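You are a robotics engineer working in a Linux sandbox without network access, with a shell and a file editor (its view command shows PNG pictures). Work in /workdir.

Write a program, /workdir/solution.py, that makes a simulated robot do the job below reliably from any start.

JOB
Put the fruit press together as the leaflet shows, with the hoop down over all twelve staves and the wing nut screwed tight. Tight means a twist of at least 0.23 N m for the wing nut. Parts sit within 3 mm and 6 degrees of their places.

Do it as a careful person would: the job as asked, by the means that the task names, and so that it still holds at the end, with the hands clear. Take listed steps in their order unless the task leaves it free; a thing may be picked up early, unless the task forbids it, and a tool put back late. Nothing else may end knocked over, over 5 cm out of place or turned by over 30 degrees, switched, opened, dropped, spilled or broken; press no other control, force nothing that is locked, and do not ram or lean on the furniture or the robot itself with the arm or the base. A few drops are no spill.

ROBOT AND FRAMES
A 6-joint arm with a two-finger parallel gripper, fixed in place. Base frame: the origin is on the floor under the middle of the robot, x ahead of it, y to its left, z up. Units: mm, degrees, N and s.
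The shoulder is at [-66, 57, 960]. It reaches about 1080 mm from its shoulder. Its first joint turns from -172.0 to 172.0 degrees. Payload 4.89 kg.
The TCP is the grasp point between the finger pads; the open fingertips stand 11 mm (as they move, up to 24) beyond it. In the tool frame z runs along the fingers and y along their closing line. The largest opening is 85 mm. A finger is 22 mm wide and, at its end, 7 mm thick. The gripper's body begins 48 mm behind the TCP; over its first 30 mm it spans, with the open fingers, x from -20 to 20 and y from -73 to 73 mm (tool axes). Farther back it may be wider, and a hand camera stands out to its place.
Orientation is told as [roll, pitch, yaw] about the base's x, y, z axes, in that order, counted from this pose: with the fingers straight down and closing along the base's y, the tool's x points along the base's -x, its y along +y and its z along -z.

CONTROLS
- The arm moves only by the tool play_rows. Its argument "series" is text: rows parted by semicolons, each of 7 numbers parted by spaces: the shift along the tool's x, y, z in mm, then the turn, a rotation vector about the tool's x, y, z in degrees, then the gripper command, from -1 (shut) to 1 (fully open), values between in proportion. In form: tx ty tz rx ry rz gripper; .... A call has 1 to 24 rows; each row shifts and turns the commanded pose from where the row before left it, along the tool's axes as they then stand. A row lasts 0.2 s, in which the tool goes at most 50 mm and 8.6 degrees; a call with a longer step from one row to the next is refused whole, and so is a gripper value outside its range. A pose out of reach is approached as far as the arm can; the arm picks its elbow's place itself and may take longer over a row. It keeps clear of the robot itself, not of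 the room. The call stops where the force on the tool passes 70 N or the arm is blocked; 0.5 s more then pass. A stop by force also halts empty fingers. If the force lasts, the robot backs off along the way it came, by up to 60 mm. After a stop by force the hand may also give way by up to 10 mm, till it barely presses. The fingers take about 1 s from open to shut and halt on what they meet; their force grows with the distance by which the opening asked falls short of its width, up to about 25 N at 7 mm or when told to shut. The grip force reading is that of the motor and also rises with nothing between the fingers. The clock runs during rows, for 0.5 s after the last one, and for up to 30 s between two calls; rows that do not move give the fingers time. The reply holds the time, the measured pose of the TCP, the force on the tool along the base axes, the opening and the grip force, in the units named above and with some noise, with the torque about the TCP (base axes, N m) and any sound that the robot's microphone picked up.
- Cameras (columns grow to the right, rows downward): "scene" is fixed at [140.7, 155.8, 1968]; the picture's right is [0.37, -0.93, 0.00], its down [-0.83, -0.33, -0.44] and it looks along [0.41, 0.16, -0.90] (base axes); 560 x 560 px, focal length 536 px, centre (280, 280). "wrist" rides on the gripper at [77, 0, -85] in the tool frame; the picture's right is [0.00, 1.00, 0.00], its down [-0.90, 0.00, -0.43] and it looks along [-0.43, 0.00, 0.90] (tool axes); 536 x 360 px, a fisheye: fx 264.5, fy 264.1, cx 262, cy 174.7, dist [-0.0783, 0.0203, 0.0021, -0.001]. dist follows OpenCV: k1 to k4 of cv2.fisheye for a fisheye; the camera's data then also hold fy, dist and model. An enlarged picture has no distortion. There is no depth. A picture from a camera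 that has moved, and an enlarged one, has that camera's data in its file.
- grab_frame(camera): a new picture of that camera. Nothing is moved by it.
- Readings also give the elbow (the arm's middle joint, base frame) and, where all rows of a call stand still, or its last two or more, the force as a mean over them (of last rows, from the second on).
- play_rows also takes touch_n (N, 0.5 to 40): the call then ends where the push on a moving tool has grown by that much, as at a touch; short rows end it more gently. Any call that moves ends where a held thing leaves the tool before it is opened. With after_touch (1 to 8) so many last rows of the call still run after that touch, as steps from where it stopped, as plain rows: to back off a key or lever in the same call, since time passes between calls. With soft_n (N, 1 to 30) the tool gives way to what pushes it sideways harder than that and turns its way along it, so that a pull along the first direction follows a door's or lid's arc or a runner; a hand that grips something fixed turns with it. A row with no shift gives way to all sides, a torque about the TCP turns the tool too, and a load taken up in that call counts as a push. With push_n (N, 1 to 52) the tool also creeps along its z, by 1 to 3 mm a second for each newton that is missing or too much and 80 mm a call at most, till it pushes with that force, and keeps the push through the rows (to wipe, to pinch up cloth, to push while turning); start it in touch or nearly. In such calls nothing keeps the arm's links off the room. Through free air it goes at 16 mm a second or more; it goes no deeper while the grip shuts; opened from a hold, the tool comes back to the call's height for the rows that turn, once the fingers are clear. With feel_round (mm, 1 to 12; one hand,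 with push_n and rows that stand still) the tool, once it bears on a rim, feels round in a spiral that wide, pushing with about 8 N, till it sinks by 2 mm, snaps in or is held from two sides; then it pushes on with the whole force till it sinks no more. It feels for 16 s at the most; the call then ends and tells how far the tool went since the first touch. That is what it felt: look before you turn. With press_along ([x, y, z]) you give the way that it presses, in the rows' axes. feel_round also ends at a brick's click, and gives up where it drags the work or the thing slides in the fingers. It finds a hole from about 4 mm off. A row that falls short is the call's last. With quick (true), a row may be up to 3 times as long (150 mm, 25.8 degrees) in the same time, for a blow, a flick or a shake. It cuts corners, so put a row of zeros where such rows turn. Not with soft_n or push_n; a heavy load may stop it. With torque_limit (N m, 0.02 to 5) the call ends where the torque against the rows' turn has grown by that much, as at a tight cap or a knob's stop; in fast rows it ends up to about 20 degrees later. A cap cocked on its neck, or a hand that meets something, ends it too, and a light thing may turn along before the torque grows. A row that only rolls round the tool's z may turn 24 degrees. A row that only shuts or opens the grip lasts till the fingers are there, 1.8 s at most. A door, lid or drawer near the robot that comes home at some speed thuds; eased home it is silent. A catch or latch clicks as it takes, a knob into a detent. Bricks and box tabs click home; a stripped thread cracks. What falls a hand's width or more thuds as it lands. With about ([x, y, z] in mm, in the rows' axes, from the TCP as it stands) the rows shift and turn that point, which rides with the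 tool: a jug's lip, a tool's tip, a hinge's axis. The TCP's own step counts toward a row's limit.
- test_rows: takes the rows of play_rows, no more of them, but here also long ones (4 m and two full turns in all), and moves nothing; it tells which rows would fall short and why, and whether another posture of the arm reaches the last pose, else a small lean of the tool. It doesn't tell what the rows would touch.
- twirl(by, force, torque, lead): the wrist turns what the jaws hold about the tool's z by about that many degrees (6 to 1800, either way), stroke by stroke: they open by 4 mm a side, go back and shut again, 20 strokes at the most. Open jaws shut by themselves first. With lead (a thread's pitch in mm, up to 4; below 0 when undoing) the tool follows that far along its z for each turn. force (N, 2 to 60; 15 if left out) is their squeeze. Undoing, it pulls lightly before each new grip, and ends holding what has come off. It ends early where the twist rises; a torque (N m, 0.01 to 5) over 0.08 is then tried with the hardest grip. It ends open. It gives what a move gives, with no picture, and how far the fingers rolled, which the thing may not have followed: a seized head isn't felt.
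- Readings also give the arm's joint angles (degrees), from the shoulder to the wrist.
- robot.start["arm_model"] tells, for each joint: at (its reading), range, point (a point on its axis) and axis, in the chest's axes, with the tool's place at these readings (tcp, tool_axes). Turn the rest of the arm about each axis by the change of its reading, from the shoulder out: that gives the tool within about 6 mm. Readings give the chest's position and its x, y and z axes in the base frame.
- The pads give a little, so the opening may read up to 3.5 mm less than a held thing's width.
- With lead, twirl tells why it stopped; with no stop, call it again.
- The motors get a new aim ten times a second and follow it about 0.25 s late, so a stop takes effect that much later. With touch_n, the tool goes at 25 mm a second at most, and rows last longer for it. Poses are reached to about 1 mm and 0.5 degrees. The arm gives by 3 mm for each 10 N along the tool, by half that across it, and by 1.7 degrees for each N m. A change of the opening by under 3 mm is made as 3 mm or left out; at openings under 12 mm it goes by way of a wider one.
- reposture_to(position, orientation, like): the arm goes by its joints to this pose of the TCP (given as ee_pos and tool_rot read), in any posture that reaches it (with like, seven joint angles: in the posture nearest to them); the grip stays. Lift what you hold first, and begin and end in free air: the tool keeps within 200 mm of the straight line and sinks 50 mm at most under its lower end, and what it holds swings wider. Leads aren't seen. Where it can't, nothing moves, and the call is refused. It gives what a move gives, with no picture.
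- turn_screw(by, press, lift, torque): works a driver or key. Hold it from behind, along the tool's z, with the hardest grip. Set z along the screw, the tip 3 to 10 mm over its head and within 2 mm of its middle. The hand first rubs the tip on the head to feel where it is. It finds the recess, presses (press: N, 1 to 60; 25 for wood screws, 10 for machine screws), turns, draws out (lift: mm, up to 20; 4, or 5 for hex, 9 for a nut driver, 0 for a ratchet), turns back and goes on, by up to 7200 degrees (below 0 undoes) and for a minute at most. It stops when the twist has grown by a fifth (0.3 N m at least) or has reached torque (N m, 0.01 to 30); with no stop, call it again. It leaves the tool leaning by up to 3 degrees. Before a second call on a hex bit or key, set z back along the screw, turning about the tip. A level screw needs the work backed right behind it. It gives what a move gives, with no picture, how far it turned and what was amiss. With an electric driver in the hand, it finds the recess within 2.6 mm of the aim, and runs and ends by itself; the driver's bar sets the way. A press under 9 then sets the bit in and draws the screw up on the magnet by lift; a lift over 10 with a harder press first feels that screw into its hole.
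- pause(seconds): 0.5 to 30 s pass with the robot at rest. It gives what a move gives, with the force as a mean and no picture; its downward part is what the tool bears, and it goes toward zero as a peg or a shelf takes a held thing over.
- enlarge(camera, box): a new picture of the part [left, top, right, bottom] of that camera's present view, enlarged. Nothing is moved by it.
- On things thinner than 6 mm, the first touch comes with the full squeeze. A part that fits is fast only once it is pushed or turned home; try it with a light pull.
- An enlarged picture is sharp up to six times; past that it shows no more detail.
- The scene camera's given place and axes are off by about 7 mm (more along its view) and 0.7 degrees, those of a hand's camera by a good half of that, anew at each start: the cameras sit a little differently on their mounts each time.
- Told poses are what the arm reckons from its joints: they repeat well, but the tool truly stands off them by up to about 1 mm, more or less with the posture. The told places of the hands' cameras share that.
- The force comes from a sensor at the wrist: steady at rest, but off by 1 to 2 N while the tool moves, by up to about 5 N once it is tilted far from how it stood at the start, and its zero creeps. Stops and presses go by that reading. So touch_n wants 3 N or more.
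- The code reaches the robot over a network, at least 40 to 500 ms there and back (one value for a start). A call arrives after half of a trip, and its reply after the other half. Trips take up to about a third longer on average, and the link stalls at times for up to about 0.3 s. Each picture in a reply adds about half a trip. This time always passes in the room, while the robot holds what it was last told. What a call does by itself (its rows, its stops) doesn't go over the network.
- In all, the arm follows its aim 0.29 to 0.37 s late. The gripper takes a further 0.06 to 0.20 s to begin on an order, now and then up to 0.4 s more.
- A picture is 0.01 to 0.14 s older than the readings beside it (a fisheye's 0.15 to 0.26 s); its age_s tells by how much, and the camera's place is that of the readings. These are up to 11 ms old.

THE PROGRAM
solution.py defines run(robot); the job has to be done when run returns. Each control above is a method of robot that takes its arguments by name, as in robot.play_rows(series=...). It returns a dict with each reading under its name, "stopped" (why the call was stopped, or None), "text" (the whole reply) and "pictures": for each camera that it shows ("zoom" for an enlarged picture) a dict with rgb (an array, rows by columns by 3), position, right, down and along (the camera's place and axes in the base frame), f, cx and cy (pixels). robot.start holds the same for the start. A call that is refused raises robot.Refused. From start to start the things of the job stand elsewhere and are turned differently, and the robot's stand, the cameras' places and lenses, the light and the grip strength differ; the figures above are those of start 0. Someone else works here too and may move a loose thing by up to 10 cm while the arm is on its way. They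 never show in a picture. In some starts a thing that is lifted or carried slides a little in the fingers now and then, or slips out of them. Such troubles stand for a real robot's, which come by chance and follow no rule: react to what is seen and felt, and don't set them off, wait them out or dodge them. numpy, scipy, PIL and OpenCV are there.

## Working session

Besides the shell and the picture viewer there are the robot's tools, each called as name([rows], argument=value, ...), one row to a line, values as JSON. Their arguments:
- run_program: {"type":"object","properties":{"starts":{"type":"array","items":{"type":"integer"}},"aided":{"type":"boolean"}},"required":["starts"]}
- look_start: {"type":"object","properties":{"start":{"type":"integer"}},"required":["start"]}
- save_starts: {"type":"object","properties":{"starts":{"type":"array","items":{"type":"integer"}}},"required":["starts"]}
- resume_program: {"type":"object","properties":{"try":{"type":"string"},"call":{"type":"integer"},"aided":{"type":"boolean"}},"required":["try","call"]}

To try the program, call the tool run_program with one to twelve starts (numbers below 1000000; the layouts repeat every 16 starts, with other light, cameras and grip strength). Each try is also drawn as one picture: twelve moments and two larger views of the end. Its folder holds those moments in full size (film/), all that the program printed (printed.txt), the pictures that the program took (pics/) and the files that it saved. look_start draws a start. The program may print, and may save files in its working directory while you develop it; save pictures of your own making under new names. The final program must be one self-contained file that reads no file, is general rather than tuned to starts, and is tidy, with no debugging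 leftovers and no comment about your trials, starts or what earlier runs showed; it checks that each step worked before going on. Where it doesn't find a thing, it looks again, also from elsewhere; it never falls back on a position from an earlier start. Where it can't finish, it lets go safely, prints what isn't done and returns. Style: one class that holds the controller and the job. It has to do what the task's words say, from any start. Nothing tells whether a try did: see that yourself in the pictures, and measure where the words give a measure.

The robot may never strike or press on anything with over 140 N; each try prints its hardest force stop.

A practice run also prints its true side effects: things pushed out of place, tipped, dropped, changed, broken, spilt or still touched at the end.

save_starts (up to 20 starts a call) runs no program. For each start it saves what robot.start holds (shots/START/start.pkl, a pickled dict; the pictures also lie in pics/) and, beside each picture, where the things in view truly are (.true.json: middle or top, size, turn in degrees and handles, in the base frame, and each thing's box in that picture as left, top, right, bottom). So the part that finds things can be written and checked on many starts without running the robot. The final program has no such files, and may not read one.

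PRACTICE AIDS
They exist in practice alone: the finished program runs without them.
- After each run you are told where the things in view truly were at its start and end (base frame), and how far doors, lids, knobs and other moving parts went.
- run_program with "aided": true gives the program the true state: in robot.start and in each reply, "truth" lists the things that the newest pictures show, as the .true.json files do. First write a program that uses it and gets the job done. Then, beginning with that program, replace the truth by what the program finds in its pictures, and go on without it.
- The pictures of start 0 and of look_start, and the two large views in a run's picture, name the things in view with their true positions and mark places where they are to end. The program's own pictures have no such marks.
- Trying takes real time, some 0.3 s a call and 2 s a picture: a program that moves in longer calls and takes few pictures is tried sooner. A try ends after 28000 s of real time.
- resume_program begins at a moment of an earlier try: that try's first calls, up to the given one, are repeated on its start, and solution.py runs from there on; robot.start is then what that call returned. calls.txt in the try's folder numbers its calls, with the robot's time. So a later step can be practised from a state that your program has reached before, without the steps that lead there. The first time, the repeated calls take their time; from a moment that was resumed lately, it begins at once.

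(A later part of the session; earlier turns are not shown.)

```bash
cd /workdir/runs; for s in 101 112; do echo "=== $s"; awk '/> tighten/{f=1} f' 022_start$s/printed.txt | cut -c1-215 | head -110; done
```

```text
=== 101
#467 t859 real1116 > tighten(wing nut,<406.1,246.1,1107.4 y-150.9 l0.0>)
  #469 t863 play n5 ok=True <406.2,245.6,1174.6 y28.9 l0.3> err[ 0.3 -0.6 -0.4][ 0.3 -0.1 -0.2] F[-0.4  0.1  0.1] M[-0.01 -0.07 0.02] w44.4
  #470 t866 play{'touch_n': 5} n4 ok=True <406.2,245.5,1130.3 y28.9 l0.3> err[ 0.3 -0.7  0.3][ 0.3 -0.1 -0.2] F[-0.8  0.1  0.8] M[-0.01 -0.11 0.00] w44.4
  #471 t868 play n3 ok=True <406.2,245.4,1129.8 y28.9 l0.2> err[ 0.3 -0.8 -0.2][ 0.2 -0.1 -0.2] F[-0.8  0.2  0.9] M[-0.02 -0.13 0.01] w28.1
    #472 t869 play{'torque_limit': 0.12} n4 ok=True <406.1,245.0,1129.4 y-40.9 l0.1> err[ 0.2 -1.2  1.4][ 0.  -0.1 -0.3] F[ 0.9 -2.3  5.7] M[-0.04 -0.07 0.06] w28.1
    #473 t872 play n3 ok=True <406.4,245.1,1129.0 y-41.1 l0.2> err[ 0.5 -1.1  1. ][ 0.  -0.2 -0.5] F[-0.3  0.5  0.7] M[-0.05 -0.06 0.03] w80.0
    #474 t874 play n8 ok=True <405.9,246.4,1128.2 y139.6 l0.4> err[-0.   0.2 -1.8][0.3 0.3 0.2] F[-0.4  0.   0.3] M[0.03 -0.07 0.01] w80.0
    #475 t876 play n3 ok=True <405.5,245.9,1128.4 y139.4 l0.5> err[-0.4 -0.3 -1.6][ 0.4  0.3 -0. ] F[-2.  -1.8  0.6] M[-0.02 -0.02 0.01] w28.1
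    #476 t880 play{'torque_limit': 0.12} n9 ok=True <406.5,244.9,1127.3 y-40.9 l0.1> err[ 0.6 -1.3 -0.7][-0.   0.1 -0.3] F[ 0.6 -7.1  2.4] M[-0.08 -0.02 0.06] w28.1
    #477 t882 play n3 ok=True <406.5,245.0,1127.4 y-41.1 l0.1> err[ 0.6 -1.2 -0.6][-0.   0.1 -0.5] F[-0.1  0.4  0.5] M[-0.04 -0.03 0.02] w80.4
    #478 t884 play n8 ok=True <405.3,247.4,1129.4 y139.4 l0.3> err[-0.6  1.2 -0.6][ 0.3  0.1 -0. ] F[-0.3  0.1  0.1] M[-0.01 -0.04 0.01] w80.4
    #479 t886 play n3 ok=True <404.3,246.9,1129.5 y139.3 l0.6> err[-1.6  0.7 -0.5][ 0.5  0.3 -0.1] F[-2.4 -2.6  0.3] M[0.00 -0.01 0.03] w28.1
    #480 t889 play{'torque_limit': 0.12} n9 ok=True <407.4,244.2,1128.2 y-40.9 l0.4> err[ 1.5 -2.   0.2][-0.2  0.3 -0.3] F[ 5.4 -9.7  2.1] M[-0.19 -0.15 0.06] w28.1
    #481 t891 play n3 ok=True <407.4,244.2,1128.3 y-41.2 l0.3> err[ 1.5 -2.   0.3][-0.1  0.3 -0.6] F[-0.6  0.3  0.7] M[-0.02 -0.09 0.03] w80.0
    #482 t894 play n8 ok=True <403.8,249.7,1129.1 y139.4 l0.4> err[-2.1  3.5 -0.9][ 0.3  0.2 -0. ] F[-0.4 -0.1 -0.3] M[0.05 -0.06 0.00] w80.0
    #483 t896 play n3 ok=True <402.7,248.3,1129.1 y139.3 l0.6> err[-3.2  2.1 -0.9][ 0.5  0.3 -0.1] F[-4.2 -3.8  0.2] M[-0.08 -0.03 0.00] w28.1
    #484 t900 play{'torque_limit': 0.12} n9 ok=True <403.2,247.5,1127.9 y-40.8 l0.5> err[-2.7  1.3 -0.1][-0.5  0.2 -0.2] F[-3.3 -9.7  2. ] M[-0.05 0.05 0.05] w26.8
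    #485 t902 play n3 ok=True <403.2,247.4,1127.9 y-41.0 l0.4> err[-2.7  1.2 -0.1][-0.4  0.2 -0.4] F[-0.3 -0.5  0.1] M[0.10 -0.02 0.02] w80.4
    #486 t904 play n8 ok=True <406.3,248.7,1129.4 y139.5 l0.4> err[ 0.4  2.5 -0.6][0.3 0.2 0.1] F[-0.1  0.1  0. ] M[-0.01 -0.03 0.01] w80.4
    #487 t907 play n3 ok=True <404.5,246.6,1129.6 y139.5 l0.7> err[-1.4  0.4 -0.4][0.6 0.3 0.1] F[-6.7 -6.6  1.5] M[-0.08 -0.01 0.04] w26.4
    #488 t909 play{'torque_limit': 0.12} n9 ok=True <403.9,248.6,1128.6 y-40.3 l0.8> err[-2.   2.4  0.6][-0.3 -0.7  0.3] F[-9.  -0.3  2.9] M[0.06 0.00 0.05] w26.8
    #489 t912 play n3 ok=True <403.9,248.6,1128.6 y-40.3 l0.8> err[-2.   2.4  0.6][-0.3 -0.7  0.3] F[-0.3 -0.2  0.4] M[0.03 -0.06 0.02] w80.4
    #490 t914 play n8 ok=True <408.7,246.3,1129.4 y139.6 l0.3> err[ 2.8  0.1 -0.6][0.  0.3 0.2] F[-0.8  0.3  0.1] M[-0.01 -0.12 0.00] w80.4
    #491 t916 play n3 ok=True <407.6,245.2,1129.5 y139.5 l0.4> err[ 1.7 -1.  -0.5][0.1 0.4 0.1] F[-3.  -3.   0.6] M[-0.07 0.02 0.01] w26.4
    #492 t920 play{'torque_limit': 0.12} n9 ok=True <407.9,248.9,1129.5 y-40.4 l1.0> err[2.  2.7 1.5][ 0.4 -0.9  0.2] F[-2.5 11.1  5. ] M[0.29 -0.03 0.07] w26.4
    #493 t923 play n3 ok=True <407.3,250.9,1128.8 y-40.3 l1.2> err[1.4 4.7 0.8][ 0.3 -1.2  0.3] F[-0.4 -0.4 -0.1] M[0.06 -0.08 0.02] w80.4
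    #494 t925 play n8 ok=True <407.6,240.8,1128.3 y139.5 l0.3> err[ 1.7 -5.4 -1.7][0.3 0.1 0.1] F[-0.7 -0.1 -0.2] M[0.05 -0.11 -0.01] w80.4
    #495 t928 play n3 ok=True <408.8,243.0,1130.2 y139.4 l0.5> err[ 2.9 -3.2  0.2][-0.4  0.3 -0. ] F[4.7 5.8 2. ] M[0.19 -0.14 0.00] w26.4
    #496 t931 play{'torque_limit': 0.12} n9 ok=True <406.2,244.5,1128.3 y-40.5 l0.8> err[ 0.3 -1.7  0.3][ 0.4 -0.7  0.1] F[-5.6  9.5  4.7] M[0.32 -0.04 0.04] w26.4
    #497 t934 play n3 ok=True <405.5,245.7,1127.8 y-40.5 l0.9> err[-0.4 -0.5 -0.2][ 0.3 -0.9  0.1] F[-0.5 -0.4  0.3] M[0.08 -0.07 0.03] w80.4
    #498 t936 play n8 ok=True <408.0,241.8,1129.3 y139.4 l0.2> err[ 2.1 -4.4 -0.7][-0.   0.2 -0. ] F[-0.2  0.3 -0.3] M[-0.03 -0.04 0.01] w80.4
    #499 t938 play n3 ok=True <408.9,243.1,1129.3 y139.4 l0.4> err[ 3.  -3.1 -0.7][-0.2  0.3 -0. ] F[ 2.3  4.  -0.1] M[0.03 -0.14 -0.01] w26.4
    #500 t942 play{'torque_limit': 0.12} n9 ok=True <406.5,245.3,1128.6 y-40.6 l0.9> err[ 0.6 -0.9  0.6][ 0.3 -0.9 -0. ] F[-2.5 11.   4.7] M[0.36 -0.01 0.05] w26.4
    #501 t945 play n3 ok=True <406.2,246.2,1128.2 y-41.1 l1.0> err[0.3 0.  0.2][ 0.3 -1.  -0.5] F[-0.8 -0.4  0. ] M[0.07 -0.14 0.01] w80.0
    #502 t947 play n8 ok=True <407.7,242.3,1128.7 y139.5 l0.4> err[ 1.8 -3.9 -1.3][0.3 0.3 0.1] F[-0.4  0.1  0.2] M[0.00 -0.04 0.00] w80.0
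    #503 t949 play n3 ok=True <409.0,243.7,1129.3 y139.4 l0.3> err[ 3.1 -2.5 -0.7][-0.   0.3 -0. ] F[3.8 5.1 0.2] M[0.08 -0.10 -0.03] w26.8
  #503 spin(<405.9,246.2,1130.0 y29.1 l0.0>,69.71) = False Mz-0.03 <409.0,243.7,1129.3 y139.4 l0.3>
    #504 t952 play n3 ok=True <409.0,243.7,1129.3 y139.4 l0.3> err[ 3.1 -2.5 -0.7][-0.   0.3 -0. ] F[-0.4  0.   0. ] M[0.01 -0.06 0.00] w54.5
    #505 t953 play n5 ok=True <407.3,241.7,1154.0 y139.4 l0.3> err[ 1.4 -4.5 -1. ][-0.   0.3 -0. ] F[-0.5 -0.4 -0.5] M[0.09 -0.07 0.00] w54.5
  #505 release(44) = None
    #507 t958 play n19 ok=True <389.9,228.7,1198.9 y35.5 l1.9> err[ 2.2 -3.8 -1.4][ 0.2 -0.1  0.1] F[-0.5 -0.2 -0.6] M[0.05 -0.08 -0.01] w54.5
    #508 track_pan(view113) = True  pan<408.5,245.0,899.2 y177.7 l0.0> s[0.67]
  #508 locate(wing nut) = <408.1,244.6,1102.1 y-58.9 l0.0> s0.72 rel<0.4,0.4,3.9 y123.5 l0.0>
  #510 t964 play n16 ok=True <410.6,240.6,1173.5 y121.2 l0.3> err[ 2.1 -4.4 -1.5][0.  0.3 0.1] F[-0.5 -0.2  0.4] M[0.05 -0.08 0.01] w44.4
  #511 t966 play{'touch_n': 5} n4 ok=True <410.7,240.5,1128.6 y121.2 l0.3> err[ 2.2 -4.5 -1.4][0.  0.3 0.1] F[-0.8  0.   0.2] M[0.01 -0.14 0.03] w44.4
  #512 t968 play n3 ok=True <410.7,240.5,1128.6 y121.2 l0.3> err[ 2.2 -4.5 -1.4][0.  0.3 0.1] F[-1.  -0.1  0.1] M[0.00 -0.17 0.03] w28.1
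    #513 t971 play{'torque_limit': 0.12} n9 ok=True <409.4,243.8,1128.5 y-40.6 l0.5> err[ 0.9 -1.2  0.5][ 0.1 -0.5 -0. ] F[-3.6 10.8  4.1] M[0.24 -0.10 0.05] w28.1
    #514 t974 play n3 ok=True <408.4,246.2,1127.9 y-40.7 l0.8> err[-0.1  1.2 -0.1][ 0.1 -0.8 -0.1] F[-0.3 -0.4  0.3] M[0.07 -0.06 0.01] w80.0
    #515 t976 play n8 ok=True <410.2,238.7,1129.1 y139.5 l0.3> err[ 1.7 -6.3 -0.9][0.  0.3 0.1] F[-0.6  0.2  0. ] M[-0.01 -0.09 0.00] w80.0
    #516 t978 play n3 ok=True <412.4,242.3,1129.8 y139.4 l0.4> err[ 3.9 -2.7 -0.2][-0.4  0.2 -0. ] F[6.3 8.2 0.4] M[0.09 -0.17 -0.02] w28.1
    #517 t981 play{'torque_limit': 0.12} n9 ok=True <409.9,243.3,1129.0 y-40.5 l0.5> err[ 1.4 -1.7  1. ][ 0.2 -0.5  0.1] F[-0.9 11.3  3.8] M[0.18 0.03 0.05] w28.1
    #518 t984 play n3 ok=True <409.4,244.9,1128.8 y-40.4 l0.6> err[ 0.9 -0.1  0.8][ 0.2 -0.6  0.2] F[-0.2 -0.2 -0.5] M[0.05 -0.03 0.01] w80.4
    #519 t987 play n8 ok=True <409.5,239.8,1127.7 y139.5 l0.2> err[ 1.  -5.2 -2.3][0.2 0.1 0.1] F[-0.5 -0.1 -0.1] M[0.03 -0.06 0.01] w80.4
    #520 t989 play n3 ok=True <411.6,242.0,1128.4 y139.4 l0.2> err[ 3.1 -3.  -1.6][-0.2  0.1 -0. ] F[6.6 7.5 0.6] M[0.09 -0.11 0.01] w28.1
    #521 t992 play{'torque_limit': 0.12} n9 ok=True <409.8,243.5,1127.7 y-40.4 l0.5> err[ 1.3 -1.5 -0.3][ 0.3 -0.4  0.2] F[ 0.3 11.6  1.8] M[0.17 -0.08 -0.03] w27.6
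    #522 t995 play n3 ok=True <409.8,243.7,1127.7 y-40.4 l0.4> err[ 1.3 -1.3 -0.3][ 0.2 -0.4  0.2] F[-0.4  0.2 -0.1] M[-0.01 -0.05 -0.01] w80.0
    #523 t997 play n8 ok=True <408.0,241.2,1128.6 y139.5 l0.4> err[-0.5 -3.8 -1.4][0.3 0.3 0.1] F[-0.2  0.1  0.1] M[0.00 -0.02 0.01] w80.0
    #524 t999 play n3 ok=True <410.0,243.3,1129.2 y139.4 l0.3> err[ 1.5 -1.7 -0.8][-0.1  0.3 -0. ] F[5.6 7.4 0.5] M[0.16 -0.14 -0.01] w27.2
    #525 t1002 play{'torque_limit': 0.12} n9 ok=True <410.5,242.8,1128.3 y-40.7 l0.3> err[ 2.  -2.2  0.3][ 0.3  0.  -0.1] F[6.2 6.  1.3] M[0.13 -0.07 0.03] w26.8
    #526 t1005 play n3 ok=True <410.5,242.9,1128.4 y-40.7 l0.3> err[ 2.  -2.1  0.4][ 0.3  0.  -0.1] F[-0.3  0.1  0.1] M[0.01 -0.05 0.00] w80.4
    #527 t1007 play n8 ok=True <406.3,243.1,1128.2 y139.5 l0.1> err[-2.2 -1.9 -1.8][0.1 0.1 0.1] F[ 0.3  0.  -0.3] M[0.02 0.04 0.00] w80.4
    #528 t1009 play n3 ok=True <408.1,245.0,1128.5 y139.4 l0.3> err[-0.4  0.  -1.5][-0.3  0.1 -0. ] F[4.7 5.8 0.3] M[0.17 -0.22 0.02] w26.4
      #529 play_rows stopped=stopped in row 8: the torque grew by the amount asked; the commanded pose is now the measured one {}
    #529 t1012 play{'torque_limit': 0.12} n9 ok=False <408.3,241.9,1128.1 y13.9 l0.2> err[-0.2 -3.1  0.1][ 0.   0.2 54.5] F[-3.6 -1.5  0. ] M[-0.04 0.05 -0.16] w26.8
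  #529 spin(<408.5,245.0,1130.0 y121.1 l0.0>,161.71) = True Mz-0.16 <408.3,241.9,1128.1 y13.9 l0.2>
    #530 t1014 play n3 ok=True <409.1,242.4,1129.1 y14.5 l0.2> err[0.8 0.5 1. ][0.  0.  0.6] F[-0.1 -0.1  0.1] M[0.01 -0.03 -0.01] w54.5
    #531 t1015 play n5 ok=True <409.1,242.6,1153.5 y14.5 l0.2> err[0.8 0.7 0.4][0.  0.  0.6] F[-0.3  0.1 -0.1] M[0.00 -0.04 0.01] w54.5
  #531 release(44) = None
    #533 t1018 play n7 ok=True <390.6,231.3,1200.6 y35.7 l2.5> err[ 0.5 -0.1  0.3][0.  0.5 0.6] F[-0.1  0.1 -0.4] M[0.01 -0.01 -0.01] w54.5
    #534 track_pan(view114) = True  pan<406.7,242.1,899.3 y176.0 l0.0> s[0.68]
  #534 locate(wing nut) = <406.6,241.9,1097.8 y-148.4 l0.0> s0.71 rel<0.0,0.2,-0.6 y35.6 l0.0>
  #536 t1021 play n5 ok=True <407.0,242.7,1175.4 y32.3 l0.3> err[0.3 0.6 0.4][0.2 0.2 0.7] F[-0.3 -0.3  0. ] M[0.08 -0.04 0.02] w44.4
  #537 t1024 play{'touch_n': 5} n4 ok=True <407.2,242.6,1130.4 y32.3 l0.4> err[0.5 0.5 0.4][0.2 0.3 0.7] F[-0.2  0.5  0.2] M[-0.05 -0.05 0.04] w44.4
  #538 t1026 play n3 ok=True <407.7,241.9,1130.5 y32.3 l0.2> err[ 1.  -0.2  0.5][0.  0.2 0.7] F[ 1.1 -1.8  0.4] M[-0.15 -0.11 0.11] w28.1
    #539 t1027 play n3 ok=True <407.8,242.0,1130.4 y26.6 l0.4> err[ 1.1 -0.1  0.4][-0.2  0.3  1. ] F[ 1.8 -2.   0.8] M[-0.05 -0.04 0.12] w28.1
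    #540 t1028 play n3 ok=True <407.8,241.8,1130.4 y20.4 l0.3> err[ 1.1 -0.3  0.4][-0.2  0.2  0.8] F[ 1.2 -2.3  0. ] M[0.00 -0.10 0.03] w27.6
    #541 t1030 play n3 ok=True <407.8,241.8,1130.4 y14.2 l0.4> err[ 1.1 -0.3  0.4][-0.3  0.2  0.6] F[ 1.4 -2.4 -0.2] M[0.03 -0.05 0.04] w26.8
    #542 t1031 play n3 ok=True <408.2,241.7,1130.5 y8.7 l0.2> err[ 1.5 -0.4  0.5][-0.1  0.2  1.1] F[ 2.1 -2.2  0.4] M[-0.04 -0.06 0.22] w26.8
    #543 t1032 play n3 ok=True <408.3,241.6,1130.4 y4.1 l0.2> err[ 1.6 -0.5  0.4][-0.1  0.2  1.4] F[ 1.5 -2.4  0.3] M[0.02 -0.10 0.30] w26.8
    #544 t1034 play n2 ok=True <408.2,241.5,1130.4 y-0.0 l0.4> err[ 1.5 -0.6  0.4][-0.2  0.3  1.2] F[ 1.8 -2.8  0.3] M[0.05 -0.05 0.37] w26.8
    #545 t1035 play n2 ok=True <408.0,241.5,1130.3 y-2.9 l0.4> err[ 1.3 -0.6  0.3][-0.3  0.3  1.3] F[ 2.7 -4.6  0.4] M[-0.01 -0.13 0.29] w26.8
    #546 t1036 play n2 ok=True <408.0,241.3,1130.3 y-7.0 l0.5> err[ 1.3 -0.8  0.3][0.  0.5 1.2] F[ 3.2 -4.4  0.4] M[-0.13 -0.14 0.26] w27.2
    #547 t1037 play n3 ok=True <407.9,241.3,1130.3 y-11.4 l0.3> err[ 1.2 -0.8  0.3][-0.1  0.3  1.1] F[-0.6 -4.3  0.5] M[-0.14 -0.02 0.19] w27.6
    #548 t1038 play n3 ok=True <407.5,241.2,1130.3 y-17.0 l0.5> err[ 0.8 -0.9  0.3][-0.2  0.5  0.8] F[ 0.5 -6.8  0.3] M[0.00 -0.06 0.17] w28.1
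    #549 t1040 play n3 ok=True <407.1,241.5,1130.2 y-21.8 l0.4> err[ 0.4 -0.6  0.2][-0.1  0.4  1.5] F[-1.7 -4.3  0.4] M[0.06 -0.11 0.41] w28.1
    #550 t1041 play n2 ok=True <407.1,241.5,1130.2 y-24.3 l0.4> err[ 0.4 -0.6  0.2][-0.2  0.3  1.5] F[-1.6 -5.4  0.8] M[0.14 -0.15 0.47] w28.1
    #551 t1042 play n1 ok=True <407.1,241.4,1130.2 y-26.0 l0.2> err[ 0.4 -0.7  0.2][0.  0.2 1.8] F[-0.7 -4.6  2. ] M[-0.25 0.16 0.51] w28.1
  #551 twist(0.04,161.18) = True Mz0.51 <407.1,241.4,1130.2 y-26.0 l0.2>
    #552 t1044 play n3 ok=True <407.0,241.4,1130.2 y-25.8 l0.2> err[ 0.3 -0.7  0.2][0.  0.2 2. ] F[-0.5 -0.1  0.6] M[0.03 -0.08 0.02] w54.5
    #553 t1046 play n5 ok=True <407.7,243.2,1155.1 y-26.9 l0.2> err[1.  1.1 0.1][0.  0.2 0.9] F[-0.3 -0.1  0.1] M[0.03 -0.04 0.00] w54.5
  #553 release(44) = None
    #555 t1049 play n13 ok=True <388.9,228.9,1200.5 y35.8 l2.2> err[0.6 0.4 0.1][0.  0.2 0.9] F[-0.1 -0.1 -0.3] M[0.01 -0.02 0.01] w54.5
    #556 track_pan(view115) = True  pan<406.8,242.2,899.2 y175.6 l0.0> s[0.68]
  #556 locate(wing nut) = <406.7,242.0,1097.6 y-168.1 l0.0> s0.71 rel<0.0,0.2,-0.7 y16.3 l0.0>
#556 tighten(wing nut,<406.1,246.1,1107.4 y-150.9 l0.0>) = None
The press is assembled and its wing nut is tight.
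  #557 t1052 play n3 ok=True <388.8,228.8,1230.7 y35.7 l2.2> err[0.5 0.3 0.3][0.  0.2 0.8] F[-0.5 -0.2  0. ] M[0.05 -0.07 -0.02] w54.5
#557 withdraw() = None
END real 1738.801932811737 sim 1051.9 calls 557 pics 116 min j1 -38.9
=== 112
#543 t1078 real1371 > tighten(wing nut,<620.5,254.4,1106.0 y175.4 l0.0>)
  #545 t1082 play n8 ok=True <619.6,254.3,1173.2 y-4.7 l0.2> err[-0.7 -0.1 -0.3][ 0.1 -0.2 -0.1] F[-0.8  0.1  1.2] M[-0.02 -0.13 0.00] w44.0
  #546 t1085 play{'touch_n': 5} n4 ok=True <620.0,254.4,1128.4 y-4.7 l0.2> err[-0.3 -0.  -0.1][ 0.1 -0.2 -0.1] F[-0.4  0.1  1.2] M[0.00 -0.06 0.00] w44.0
  #547 t1087 play n3 ok=True <620.1,254.6,1128.5 y-4.7 l0.2> err[-0.2  0.2 -0. ][ 0.1 -0.2 -0.1] F[-0.6  1.1  0.9] M[0.02 -0.11 0.00] w28.0
    #548 t1089 play{'torque_limit': 0.12} n3 ok=True <620.1,254.8,1128.2 y-51.9 l0.2> err[-0.2  0.4  1.7][ 0.  -0.2 -0.3] F[-0.2  0.7  5.6] M[-0.01 -0.05 0.02] w28.0
    #549 t1091 play n3 ok=True <620.1,254.7,1127.9 y-52.1 l0.2> err[-0.2  0.3  1.4][-0.1 -0.2 -0.5] F[-0.6  0.4  0.9] M[-0.04 -0.11 -0.01] w80.1
    #550 t1094 play n8 ok=True <619.7,254.5,1126.7 y128.5 l0.7> err[-0.6  0.1 -1.8][0.4 0.6 0.1] F[-0.4 -0.1  1.2] M[0.00 -0.07 -0.02] w80.1
    #551 t1096 play n3 ok=True <620.1,254.8,1126.9 y128.4 l0.6> err[-0.2  0.4 -1.6][ 0.2  0.6 -0. ] F[1.3 1.1 0.8] M[0.09 -0.16 -0.01] w28.0
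    #552 t1099 play{'torque_limit': 0.12} n9 ok=True <620.4,254.3,1126.1 y-51.8 l0.1> err[ 0.1 -0.1 -0.4][ 0.1 -0.1 -0.2] F[2.4 1.4 3. ] M[-0.11 -0.26 0.02] w28.0
    #553 t1101 play n3 ok=True <619.5,254.7,1125.2 y-51.6 l0.4> err[-0.8  0.3 -1.3][-0.4 -0.2 -0. ] F[-0.7  0.1  1.1] M[0.00 -0.11 -0.01] w80.1
    #554 t1103 play n8 ok=True <620.6,254.5,1128.5 y128.6 l0.4> err[ 0.3  0.1 -0. ][0.  0.4 0.2] F[-0.6 -0.6  0.8] M[0.07 -0.10 -0.02] w80.1
    #555 t1106 play n3 ok=True <620.5,254.5,1128.7 y128.5 l0.4> err[0.2 0.1 0.2][0.  0.4 0.1] F[-1.3 -0.8  1.1] M[0.05 -0.13 -0.02] w28.0
    #556 t1108 play{'torque_limit': 0.12} n9 ok=True <619.7,254.8,1127.7 y-51.6 l0.4> err[-0.6  0.4  1.2][ 0.  -0.4 -0. ] F[-1.6  3.   3.5] M[-0.01 -0.12 0.02] w28.0
    #557 t1110 play n3 ok=True <620.2,253.8,1126.5 y-51.9 l0.4> err[-0.1 -0.6 -0. ][ 0.  -0.4 -0.3] F[-0.6  0.1  1.4] M[-0.03 -0.09 0.00] w80.4
    #558 t1113 play n8 ok=True <620.4,255.0,1129.2 y128.5 l0.4> err[0.1 0.6 0.7][0.3 0.2 0.1] F[-0.4  0.2  0.8] M[-0.02 -0.08 -0.01] w80.4
    #559 t1115 play n3 ok=True <620.2,254.8,1129.3 y128.5 l0.4> err[-0.1  0.4  0.8][0.3 0.2 0.1] F[-1.9 -0.5  0.8] M[-0.05 -0.13 -0.02] w28.0
    #560 t1118 play{'torque_limit': 0.12} n9 ok=True <620.4,254.7,1128.5 y-51.9 l0.5> err[0.1 0.3 2. ][ 0.  -0.5 -0.3] F[-3.8 -0.9  3.3] M[0.02 -0.25 0.02] w28.0
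    #561 t1120 play n3 ok=True <620.3,254.7,1128.4 y-52.1 l0.5> err[-0.   0.3  1.9][ 0.  -0.5 -0.5] F[-0.7  0.5  0.9] M[-0.07 -0.10 -0.01] w80.9
    #562 t1123 play n8 ok=True <620.9,255.1,1127.5 y128.5 l0.5> err[ 0.6  0.7 -1. ][0.3 0.4 0.1] F[-0.7  0.3  0.8] M[-0.04 -0.11 -0.02] w80.9
    #563 t1125 play n3 ok=True <620.2,254.6,1127.6 y128.5 l0.7> err[-0.1  0.2 -0.9][0.5 0.5 0.1] F[-2.9 -1.2  1.3] M[-0.10 -0.05 0.00] w28.0
    #564 t1128 play{'torque_limit': 0.12} n9 ok=True <620.3,254.5,1126.7 y-51.8 l0.5> err[-0.   0.1  0.2][ 0.  -0.5 -0.2] F[-3.7 -1.   3.8] M[0.01 -0.24 0.00] w28.0
    #565 t1130 play n3 ok=True <620.3,254.4,1126.5 y-52.0 l0.5> err[-0. -0. -0.][ 0.  -0.5 -0.4] F[-0.8  0.1  1. ] M[-0.01 -0.13 -0.02] w80.4
    #566 t1133 play n8 ok=True <620.7,255.1,1127.9 y128.3 l0.7> err[ 0.4  0.7 -0.6][ 0.3  0.6 -0.1] F[-0.8 -0.1  1.2] M[0.01 -0.12 -0.02] w80.4
    #567 t1135 play n3 ok=True <620.3,254.7,1128.0 y128.2 l0.7> err[-0.   0.3 -0.5][ 0.4  0.6 -0.2] F[-2.6 -1.5  1.2] M[-0.02 -0.05 -0.01] w28.0
    #568 t1138 play{'torque_limit': 0.12} n9 ok=True <620.2,254.4,1127.4 y-51.6 l0.5> err[-0.1 -0.   0.9][ 0.1 -0.5 -0. ] F[-0.6 -0.2  3.5] M[0.05 -0.25 0.02] w28.0
    #569 t1140 play n3 ok=True <620.8,254.6,1125.9 y-51.7 l0.5> err[ 0.5  0.2 -0.6][ 0.  -0.5 -0.1] F[-0.3  0.   1.3] M[-0.01 -0.07 0.00] w80.1
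    #570 t1143 play n8 ok=True <620.1,255.0,1128.8 y128.4 l0.5> err[-0.2  0.6  0.3][ 0.3  0.4 -0. ] F[-0.5  0.3  1.1] M[-0.04 -0.08 0.00] w80.1
    #571 t1145 play n3 ok=True <620.1,254.8,1128.5 y128.4 l0.5> err[-0.2  0.4 -0. ][ 0.3  0.4 -0. ] F[-0.8  0.   0.8] M[-0.03 -0.08 0.00] w28.0
    #572 t1147 play{'torque_limit': 0.12} n9 ok=True <620.6,254.3,1127.4 y-51.9 l0.4> err[ 0.3 -0.1  0.9][ 0.  -0.4 -0.3] F[-0.3 -2.8  3.5] M[0.01 -0.32 0.00] w28.0
    #573 t1150 play n3 ok=True <620.5,254.3,1127.4 y-52.1 l0.4> err[ 0.2 -0.1  0.9][ 0.  -0.4 -0.5] F[-1.1  0.   0.8] M[-0.01 -0.17 -0.02] w80.4
    #574 t1152 play n8 ok=True <619.9,255.2,1127.1 y128.6 l0.4> err[-0.4  0.8 -1.4][0.2 0.3 0.2] F[-0.4 -0.4  0.8] M[0.05 -0.08 -0.02] w80.4
    #575 t1155 play n3 ok=True <619.8,255.1,1127.2 y128.6 l0.4> err[-0.5  0.7 -1.3][0.2 0.3 0.2] F[-1.4 -0.5  1. ] M[0.00 -0.12 -0.02] w28.0
    #576 t1158 play{'torque_limit': 0.12} n9 ok=True <620.5,254.1,1126.3 y-51.7 l0.2> err[ 0.2 -0.3 -0.2][ 0.  -0.2 -0.1] F[ 0.1 -3.   3.1] M[0.01 -0.06 0.02] w28.0
    #577 t1160 play n3 ok=True <620.0,255.1,1125.4 y-51.9 l0.5> err[-0.3  0.7 -1.1][-0.3 -0.4 -0.3] F[-1.  -0.4  0.7] M[0.05 -0.14 -0.01] w80.4
    #578 t1163 play n8 ok=True <620.3,254.2,1129.5 y128.3 l0.7> err[-0.  -0.2  1. ][ 0.3  0.6 -0.1] F[-0.8  0.1  0.5] M[-0.01 -0.13 -0.01] w80.4
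    #579 t1165 play n3 ok=True <620.6,254.3,1128.8 y128.3 l0.6> err[ 0.3 -0.1  0.3][ 0.2  0.6 -0.1] F[0.  0.8 1.2] M[-0.03 -0.15 -0.01] w28.0
  #579 spin(<620.3,254.4,1128.5 y-4.6 l0.0>,46.99) = False Mz-0.01 <620.6,254.3,1128.8 y128.3 l0.6>
    #580 t1167 play n3 ok=True <620.6,254.3,1128.8 y128.3 l0.6> err[ 0.3 -0.1  0.3][ 0.2  0.6 -0.1] F[-0.7  0.1  0.4] M[-0.01 -0.12 -0.02] w54.0
    #581 t1169 play n5 ok=True <620.7,254.5,1153.3 y128.3 l0.6> err[ 0.4  0.1 -0.2][ 0.2  0.6 -0.1] F[-0.6  0.   0.3] M[0.00 -0.10 -0.02] w54.0
  #581 release(44) = None
    #583 t1174 play n19 ok=True <599.8,244.0,1199.2 y24.7 l1.5> err[ 0.9 -1.   0.7][ 0.2 -0.5  0.3] F[-0.3 -0.1  0.4] M[0.01 -0.05 -0.02] w54.0
    #584 track_pan(view139) = True  pan<620.4,254.3,897.8 y174.7 l0.0> s[0.83]
  #584 locate(wing nut) = <619.9,254.0,1100.9 y-53.1 l0.0> s0.74 rel<0.4,0.3,4.1 y132.2 l0.0>
  #586 t1180 play n19 ok=True <620.3,253.5,1173.9 y126.8 l0.5> err[-0.1 -0.8  0.4][ 0.3  0.4 -0.1] F[-0.8  0.2  1.5] M[-0.03 -0.12 -0.01] w44.0
  #587 t1183 play{'touch_n': 5} n4 ok=True <620.5,253.5,1129.5 y126.8 l0.5> err[ 0.1 -0.8  1. ][ 0.3  0.4 -0.1] F[-0.3  0.4  1.1] M[-0.05 -0.05 0.00] w44.0
  #588 t1185 play n3 ok=True <620.9,253.6,1128.6 y126.8 l0.4> err[ 0.5 -0.7  0.1][ 0.2  0.4 -0.1] F[1.4 1.1 1.5] M[0.06 -0.12 0.01] w28.0
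    #589 t1187 play{'torque_limit': 0.12} n9 ok=True <619.5,255.3,1127.6 y-51.6 l0.4> err[-0.9  1.   1.1][ 0.1 -0.4 -0. ] F[-0.9  4.   3. ] M[-0.03 -0.06 0.01] w28.0
    #590 t1190 play n3 ok=True <619.5,255.3,1127.6 y-51.8 l0.4> err[-0.9  1.   1.1][ 0.1 -0.4 -0.2] F[-0.5 -0.1  1.3] M[0.02 -0.09 -0.01] w80.4
    #591 t1192 play n8 ok=True <620.8,252.7,1127.6 y128.6 l0.4> err[ 0.4 -1.6 -0.9][0.2 0.3 0.2] F[-0.8 -0.2  0.5] M[0.03 -0.13 -0.01] w80.4
    #592 t1195 play n3 ok=True <621.4,252.9,1128.1 y128.5 l0.3> err[ 1.  -1.4 -0.4][0.1 0.3 0.1] F[1.1 0.9 1.2] M[0.12 -0.19 -0.02] w28.0
    #593 t1197 play{'torque_limit': 0.12} n9 ok=True <619.2,255.6,1127.3 y-51.6 l0.7> err[-1.2  1.3  0.8][ 0.2 -0.7 -0. ] F[-5.7  9.   2.7] M[0.22 -0.09 0.02] w28.0
    #594 t1200 play n3 ok=True <619.1,255.8,1127.2 y-51.9 l0.7> err[-1.3  1.5  0.7][ 0.2 -0.7 -0.3] F[-0.8 -0.2  0.7] M[0.02 -0.12 -0.02] w80.1
    #595 t1203 play n8 ok=True <622.0,251.2,1127.3 y128.5 l0.4> err[ 1.6 -3.1 -1.2][0.2 0.3 0.1] F[-0.9  0.2  0.9] M[-0.03 -0.13 -0.01] w80.1
    #596 t1205 play n3 ok=True <622.5,251.4,1127.4 y128.4 l0.3> err[ 2.1 -2.9 -1.1][ 0.1  0.3 -0. ] F[-0.4  0.5  1.3] M[0.06 -0.17 -0.01] w28.0
    #597 t1209 play{'torque_limit': 0.12} n9 ok=True <620.9,254.9,1127.3 y-51.6 l0.9> err[0.5 0.6 0.8][ 0.2 -0.9 -0. ] F[-2.4 10.2  2.9] M[0.26 -0.03 0.03] w28.0
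    #598 t1212 play n3 ok=True <620.7,256.7,1126.6 y-51.9 l1.1> err[0.3 2.4 0.1][ 0.1 -1.1 -0.3] F[-0.6 -0.6  0.6] M[0.09 -0.10 -0.01] w80.4
    #599 t1215 play n8 ok=True <622.0,248.6,1127.2 y128.4 l0.3> err[ 1.6 -5.7 -1.3][ 0.1  0.3 -0. ] F[-0.4  0.5  0.3] M[-0.07 -0.06 -0.01] w80.4
    #600 t1217 play n3 ok=True <624.8,250.9,1128.2 y128.3 l0.5> err[ 4.4 -3.4 -0.3][-0.4  0.3 -0.1] F[8.  6.6 1.2] M[0.06 -0.20 -0.04] w28.0
    #601 t1220 play{'torque_limit': 0.12} n9 ok=True <621.9,252.9,1128.4 y-51.1 l0.9> err[ 1.5 -1.4  1.9][ 0.2 -0.9  0.5] F[ 0.1 12.3  6.6] M[0.16 -0.06 0.03] w28.0
    #602 t1224 play n3 ok=True <620.2,256.6,1127.5 y-51.1 l1.2> err[-0.2  2.3  1. ][-0.  -1.2  0.5] F[-0.6 -0.4  0.6] M[0.05 -0.10 -0.03] w80.1
    #603 t1226 play n8 ok=False <622.6,246.4,1126.0 y128.5 l0.3> err[ 2.2 -7.9 -2.5][0.1 0.3 0.1] F[-0.6  0.2  0.6] M[-0.04 -0.09 -0.02] w80.1
    #604 t1229 play n3 ok=True <625.2,248.7,1127.1 y128.4 l0.5> err[2.6 2.3 1.1][-0.5 -0.  -0.1] F[8.3 6.5 1.6] M[0.15 -0.23 -0.07] w28.0
      #605 play_rows stopped=stopped in row 9: the torque grew by the amount asked; the commanded pose is now the measured one {}
    #605 t1232 play{'torque_limit': 0.12} n9 ok=False <618.9,253.7,1126.5 y-3.2 l0.6> err[-1.5 -0.6 -0. ][-0.1 -0.3 48.3] F[4.3 1.7 1.1] M[0.05 -0.14 -0.11] w27.7
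  #605 spin(<620.4,254.3,1128.5 y126.9 l0.0>,178.47) = True Mz-0.11 <618.9,253.7,1126.5 y-3.2 l0.6>
    #606 t1234 play n3 ok=True <618.9,253.7,1126.5 y-2.5 l0.6> err[0. 0. 0.][-0.  -0.   0.7] F[-0.5 -0.5  0.7] M[0.07 -0.07 -0.02] w54.0
    #607 t1236 play n5 ok=True <617.4,252.9,1151.0 y-2.0 l0.6> err[-1.5 -0.8 -0.5][-0.  -0.   1.2] F[-0.7  0.   0.1] M[-0.01 -0.11 -0.02] w54.0
  #607 release(44) = None
    #609 t1238 play n8 ok=True <598.3,244.4,1198.0 y25.8 l2.1> err[-0.7 -0.4 -0.5][0.2 0.1 1.4] F[-0.4 -0.1  0.5] M[0.02 -0.07 -0.02] w54.0
    #610 track_pan(view140) = True  pan<622.8,253.4,897.7 y174.4 l0.0> s[0.79]
  #610 locate(wing nut) = <622.7,253.2,1096.3 y-174.8 l0.0> s0.74 rel<0.1,0.2,-0.4 y10.8 l0.0>
  #612 t1243 play n7 ok=True <621.6,253.2,1172.9 y6.5 l0.0> err[-1.2 -0.2 -0.6][0.  0.  1.3] F[-0.7 -0.1  1.1] M[-0.01 -0.11 0.01] w44.0
  #613 t1246 play{'touch_n': 5} n4 ok=True <621.2,253.4,1128.3 y6.5 l0.0> err[-1.6  0.  -0.2][0.  0.  1.3] F[-0.6  0.4  1. ] M[-0.06 -0.12 0.00] w44.0
  #614 t1248 play n3 ok=True <621.2,253.5,1128.4 y6.5 l0.0> err[-1.6  0.1 -0.1][0.  0.  1.3] F[-1.  -0.2  1.6] M[0.29 -0.09 -0.03] w28.0
    #615 t1249 play n3 ok=True <621.1,253.6,1128.4 y1.0 l0.0> err[-1.7  0.2 -0.1][0.  0.  1.8] F[-0.5  0.9  1.3] M[-0.33 -0.11 0.11] w28.0
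    #616 t1250 play n3 ok=True <621.2,253.7,1128.3 y-4.6 l0.0> err[-1.6  0.3 -0.2][0.  0.  1.9] F[-0.1  1.   0.5] M[-0.16 -0.14 0.26] w28.0
    #617 t1252 play n2 ok=True <621.2,253.7,1128.3 y-8.5 l0.1> err[-1.6  0.3 -0.2][ 0.1 -0.1  1.9] F[-1.   2.9  0.9] M[0.02 -0.05 0.32] w28.0
    #618 t1253 play n2 ok=True <621.4,253.7,1128.3 y-11.5 l0.1> err[-1.4  0.3 -0.2][ 0.1 -0.1  2. ] F[-0.7  2.6  1.2] M[0.06 -0.07 0.26] w28.0
    #619 t1254 play n2 ok=True <621.7,253.7,1128.3 y-15.6 l0.2> err[-1.1  0.3 -0.2][ 0.2 -0.1  1.8] F[-0.7  3.   0.8] M[-0.01 -0.09 0.19] w27.7
    #620 t1255 play n3 ok=True <621.7,253.8,1128.3 y-20.8 l0.2> err[-1.1  0.4 -0.2][ 0.2 -0.1  1.4] F[-0.3  2.8  1.1] M[0.02 -0.09 0.10] w27.7
    #621 t1257 play n3 ok=True <621.7,253.8,1128.3 y-26.4 l0.2> err[-1.1  0.4 -0.2][ 0.2 -0.1  1.6] F[-0.3  2.4  1.5] M[-0.02 -0.12 0.11] w26.9
    #622 t1258 play n3 ok=True <621.2,254.0,1128.2 y-31.7 l0.1> err[-1.6  0.6 -0.3][ 0.1 -0.1  2.1] F[-1.5  2.6  0.8] M[0.21 -0.12 0.41] w26.9
    #623 t1259 play n2 ok=True <621.3,254.1,1128.2 y-33.7 l0.1> err[-1.5  0.7 -0.3][ 0.1 -0.1  2.1] F[-1.8  2.9  2. ] M[-0.05 0.05 0.37] w26.9
    #624 t1260 play n2 ok=True <621.3,254.1,1128.2 y-36.1 l0.2> err[-1.5  0.7 -0.3][ 0.1 -0.2  2.2] F[2.4 4.3 1. ] M[0.00 -0.13 0.51] w26.9
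  #624 twist(0.00,145.81) = True Mz0.51 <621.3,254.1,1128.2 y-36.1 l0.2>
    #625 t1263 play n3 ok=True <621.3,254.1,1128.2 y-36.2 l0.2> err[-1.5  0.7 -0.3][ 0.1 -0.2  2.1] F[-0.2  0.   1. ] M[-0.02 -0.04 0.00] w54.0
    #626 t1264 play n5 ok=True <620.8,252.8,1153.2 y-36.7 l0.2> err[-2.  -0.6 -0.3][ 0.1 -0.2  1.6] F[-0.2 -0.4  0.2] M[0.06 -0.05 -0.02] w54.0
  #626 release(44) = None
    #628 t1268 play n13 ok=True <600.8,243.0,1197.7 y25.7 l1.9> err[-0.6 -1.  -0.7][ 0.3 -0.1  1.5] F[-0.5 -0.1  0.4] M[0.01 -0.08 -0.02] w54.0
    #629 track_pan(view141) = True  pan<622.9,253.0,897.9 y174.2 l0.0> s[0.85]
  #629 locate(wing nut) = <622.5,252.8,1096.9 y162.3 l0.0> s0.75 rel<0.4,0.2,0.0 y-12.0 l0.0>
#629 tighten(wing nut,<620.5,254.4,1106.0 y175.4 l0.0>) = None
The press is assembled and its wing nut is tight.
  #630 t1271 play n3 ok=True <600.3,242.8,1228.3 y25.7 l1.9> err[-1.1 -1.2 -0.1][ 0.3 -0.1  1.5] F[-0.3 -0.1  0.4] M[0.01 -0.05 -0.01] w54.0
#630 withdraw() = None
END real 1855.9226772785187 sim 1271.2 calls 630 pics 142 min j1 -33.6
```

```bash
cd /workdir/runs; for s in 020_start102 021_start102; do echo "=== $s"; awk '/> tighten/{f=1} f' $s/printed.txt | cut -c1-200 | head -64; done
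```

```text
=== 020_start102
#641 t1161 real1459 > tighten(wing nut,<572.2,341.6,1107.3 y170.7 l0.0>)
  #644 t1168 play{'touch_n': 5} n4 ok=True <572.4,342.0,1130.0 y-9.3 l0.3> err[0.  0.2 0.4][ 0.3 -0.1  0. ] F[-0.9  0.3  0.1] M[-0.08 -0.07 0.04] w44.0
    #646 t1172 play{'torque_limit': 0.12} n2 ok=True <572.3,342.3,1129.9 y-42.2 l0.3> err[-0.1  0.5  2.3][ 0.3 -0.   0.1] F[0.4 1.1 4.1] M[-0.07 0.08 0.08] w28.1
    #650 t1183 play{'torque_limit': 0.12} n9 ok=True <573.2,342.1,1126.6 y-42.1 l0.1> err[ 0.8  0.3 -1. ][ 0.1 -0.1  0.2] F[2.1 3.5 1.6] M[-0.35 -0.11 0.06] w28.1
    #654 t1194 play{'torque_limit': 0.12} n9 ok=True <573.3,341.5,1128.6 y-42.0 l0.2> err[ 0.9 -0.3  1. ][0.2 0.1 0.3] F[5.8 3.  3.4] M[-0.31 -0.06 0.05] w28.1
    #658 t1204 play{'torque_limit': 0.12} n9 ok=True <573.7,340.9,1127.1 y-42.1 l0.4> err[ 1.3 -0.9 -0.5][0.4 0.2 0.2] F[8.8 2.2 0.8] M[-0.36 -0.13 0.05] w28.1
    #662 t1216 play{'torque_limit': 0.12} n9 ok=True <572.6,340.4,1127.6 y-42.2 l0.4> err[ 0.2 -1.4  0. ][0.1 0.4 0.1] F[11.3 -2.5  1.1] M[-0.28 -0.04 0.05] w28.1
    #666 t1227 play{'torque_limit': 0.12} n9 ok=True <571.8,340.9,1127.6 y-42.2 l0.5> err[-0.6 -0.9  0. ][0.1 0.5 0.1] F[ 8.2 -5.3  1.1] M[-0.43 -0.14 0.06] w28.1
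    #670 t1236 play{'torque_limit': 0.12} n9 ok=True <571.6,341.1,1126.9 y-42.6 l0.4> err[-0.8 -0.7 -0.7][ 0.1  0.4 -0.3] F[ 3.7 -8.3  0.7] M[-0.35 -0.15 0.06] w28.1
    #674 t1247 play{'torque_limit': 0.12} n9 ok=True <571.6,341.4,1127.9 y-42.5 l0.4> err[-0.8 -0.4  0.3][-0.   0.4 -0.2] F[ 2.4 -9.3  1.2] M[-0.28 -0.18 0.09] w28.1
  #677 spin(<572.4,341.8,1129.6 y-9.3 l0.0>,32.99) = False Mz0.01 <568.6,344.1,1128.5 y137.8 l0.5>
  #679 release(44) = None
    #682 track_pan(view147) = True  pan<569.7,342.1,898.7 y93.5 l0.0> s[0.69]
  #682 locate(wing nut) = <569.2,341.8,1101.8 y137.5 l0.0> s0.70 rel<-0.3,0.5,4.1 y43.9 l0.0>
  #685 t1274 play{'touch_n': 5} n4 ok=True <567.6,346.7,1128.8 y137.7 l0.4> err[-2.1  4.6 -0.8][-0.2  0.3  0.2] F[-0.5 -0.3  0.2] M[-0.02 -0.01 0.04] w44.0
    #687 t1280 play{'torque_limit': 0.12} n9 ok=True <569.0,341.8,1128.5 y-42.5 l0.5> err[-0.7 -0.3  0.9][-0.3  0.4 -0.2] F[  2.1 -10.8   3.7] M[-0.46 -0.06 0.08] w28.1
    #691 t1291 play{'torque_limit': 0.12} n9 ok=True <568.9,345.0,1128.2 y-42.0 l0.2> err[-0.8  2.9  0.6][0.  0.2 0.3] F[ -1.4 -10.2   3.6] M[-0.21 -0.18 0.06] w28.1
    #695 t1302 play{'torque_limit': 0.12} n9 ok=True <567.6,345.8,1127.3 y-41.8 l0.1> err[-2.1  3.7 -0.3][-0.  -0.1  0.5] F[-5.1 -0.2  1.4] M[-0.06 0.00 0.05] w28.1
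    #699 t1312 play{'torque_limit': 0.12} n9 ok=True <569.3,344.9,1127.7 y-42.1 l0.4> err[-0.4  2.8  0.1][ 0.2 -0.4  0.2] F[-2.9  7.3  1.7] M[0.05 0.15 0.06] w28.1
      #703 play_rows stopped=stopped in row 9: the torque grew by the amount asked; the commanded pose is now the measured one {}
    #703 t1322 play{'torque_limit': 0.12} n9 ok=False <571.4,342.0,1128.2 y-8.7 l0.4> err[ 1.7 -0.1  0.6][ 0.2 -0.3 33.6] F[-2.5  0.2 -0.5] M[0.11 0.13 0.00] w27.8
  #703 spin(<569.7,342.1,1129.6 y137.5 l0.0>,179.77) = True Mz0.00 <571.4,342.0,1128.2 y-8.7 l0.4>
  #705 release(44) = None
    #708 track_pan(view148) = True  pan<572.6,341.9,898.6 y93.0 l0.0> s[0.70]
  #708 locate(wing nut) = <572.5,341.7,1097.2 y-174.6 l0.0> s0.70 rel<-0.2,0.1,-0.5 y92.4 l0.0>
  #711 t1336 play{'touch_n': 5} n4 ok=True <573.3,341.8,1129.8 y9.4 l0.4> err[ 0.7 -0.1  0.2][-0.1  0.4  4. ] F[-0.8  0.5 -0.6] M[-0.15 -0.06 0.04] w43.7
  #724 twist(0.04,136.73) = True Mz0.52 <572.9,341.9,1129.8 y-44.1 l0.4>
  #726 release(44) = None
    #729 track_pan(view149) = True  pan<572.5,341.6,898.7 y92.2 l0.0> s[0.78]
  #729 locate(wing nut) = <572.3,341.4,1097.2 y154.8 l0.0> s0.74 rel<-0.2,0.2,-0.5 y62.7 l0.0>
#729 tighten(wing nut,<572.2,341.6,1107.3 y170.7 l0.0>) = None
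The press is assembled and its wing nut is tight.
#730 withdraw() = None
END real 2163.652653694153 sim 1364.9 calls 730 pics 150 min j1 -40.7
=== 021_start102
```

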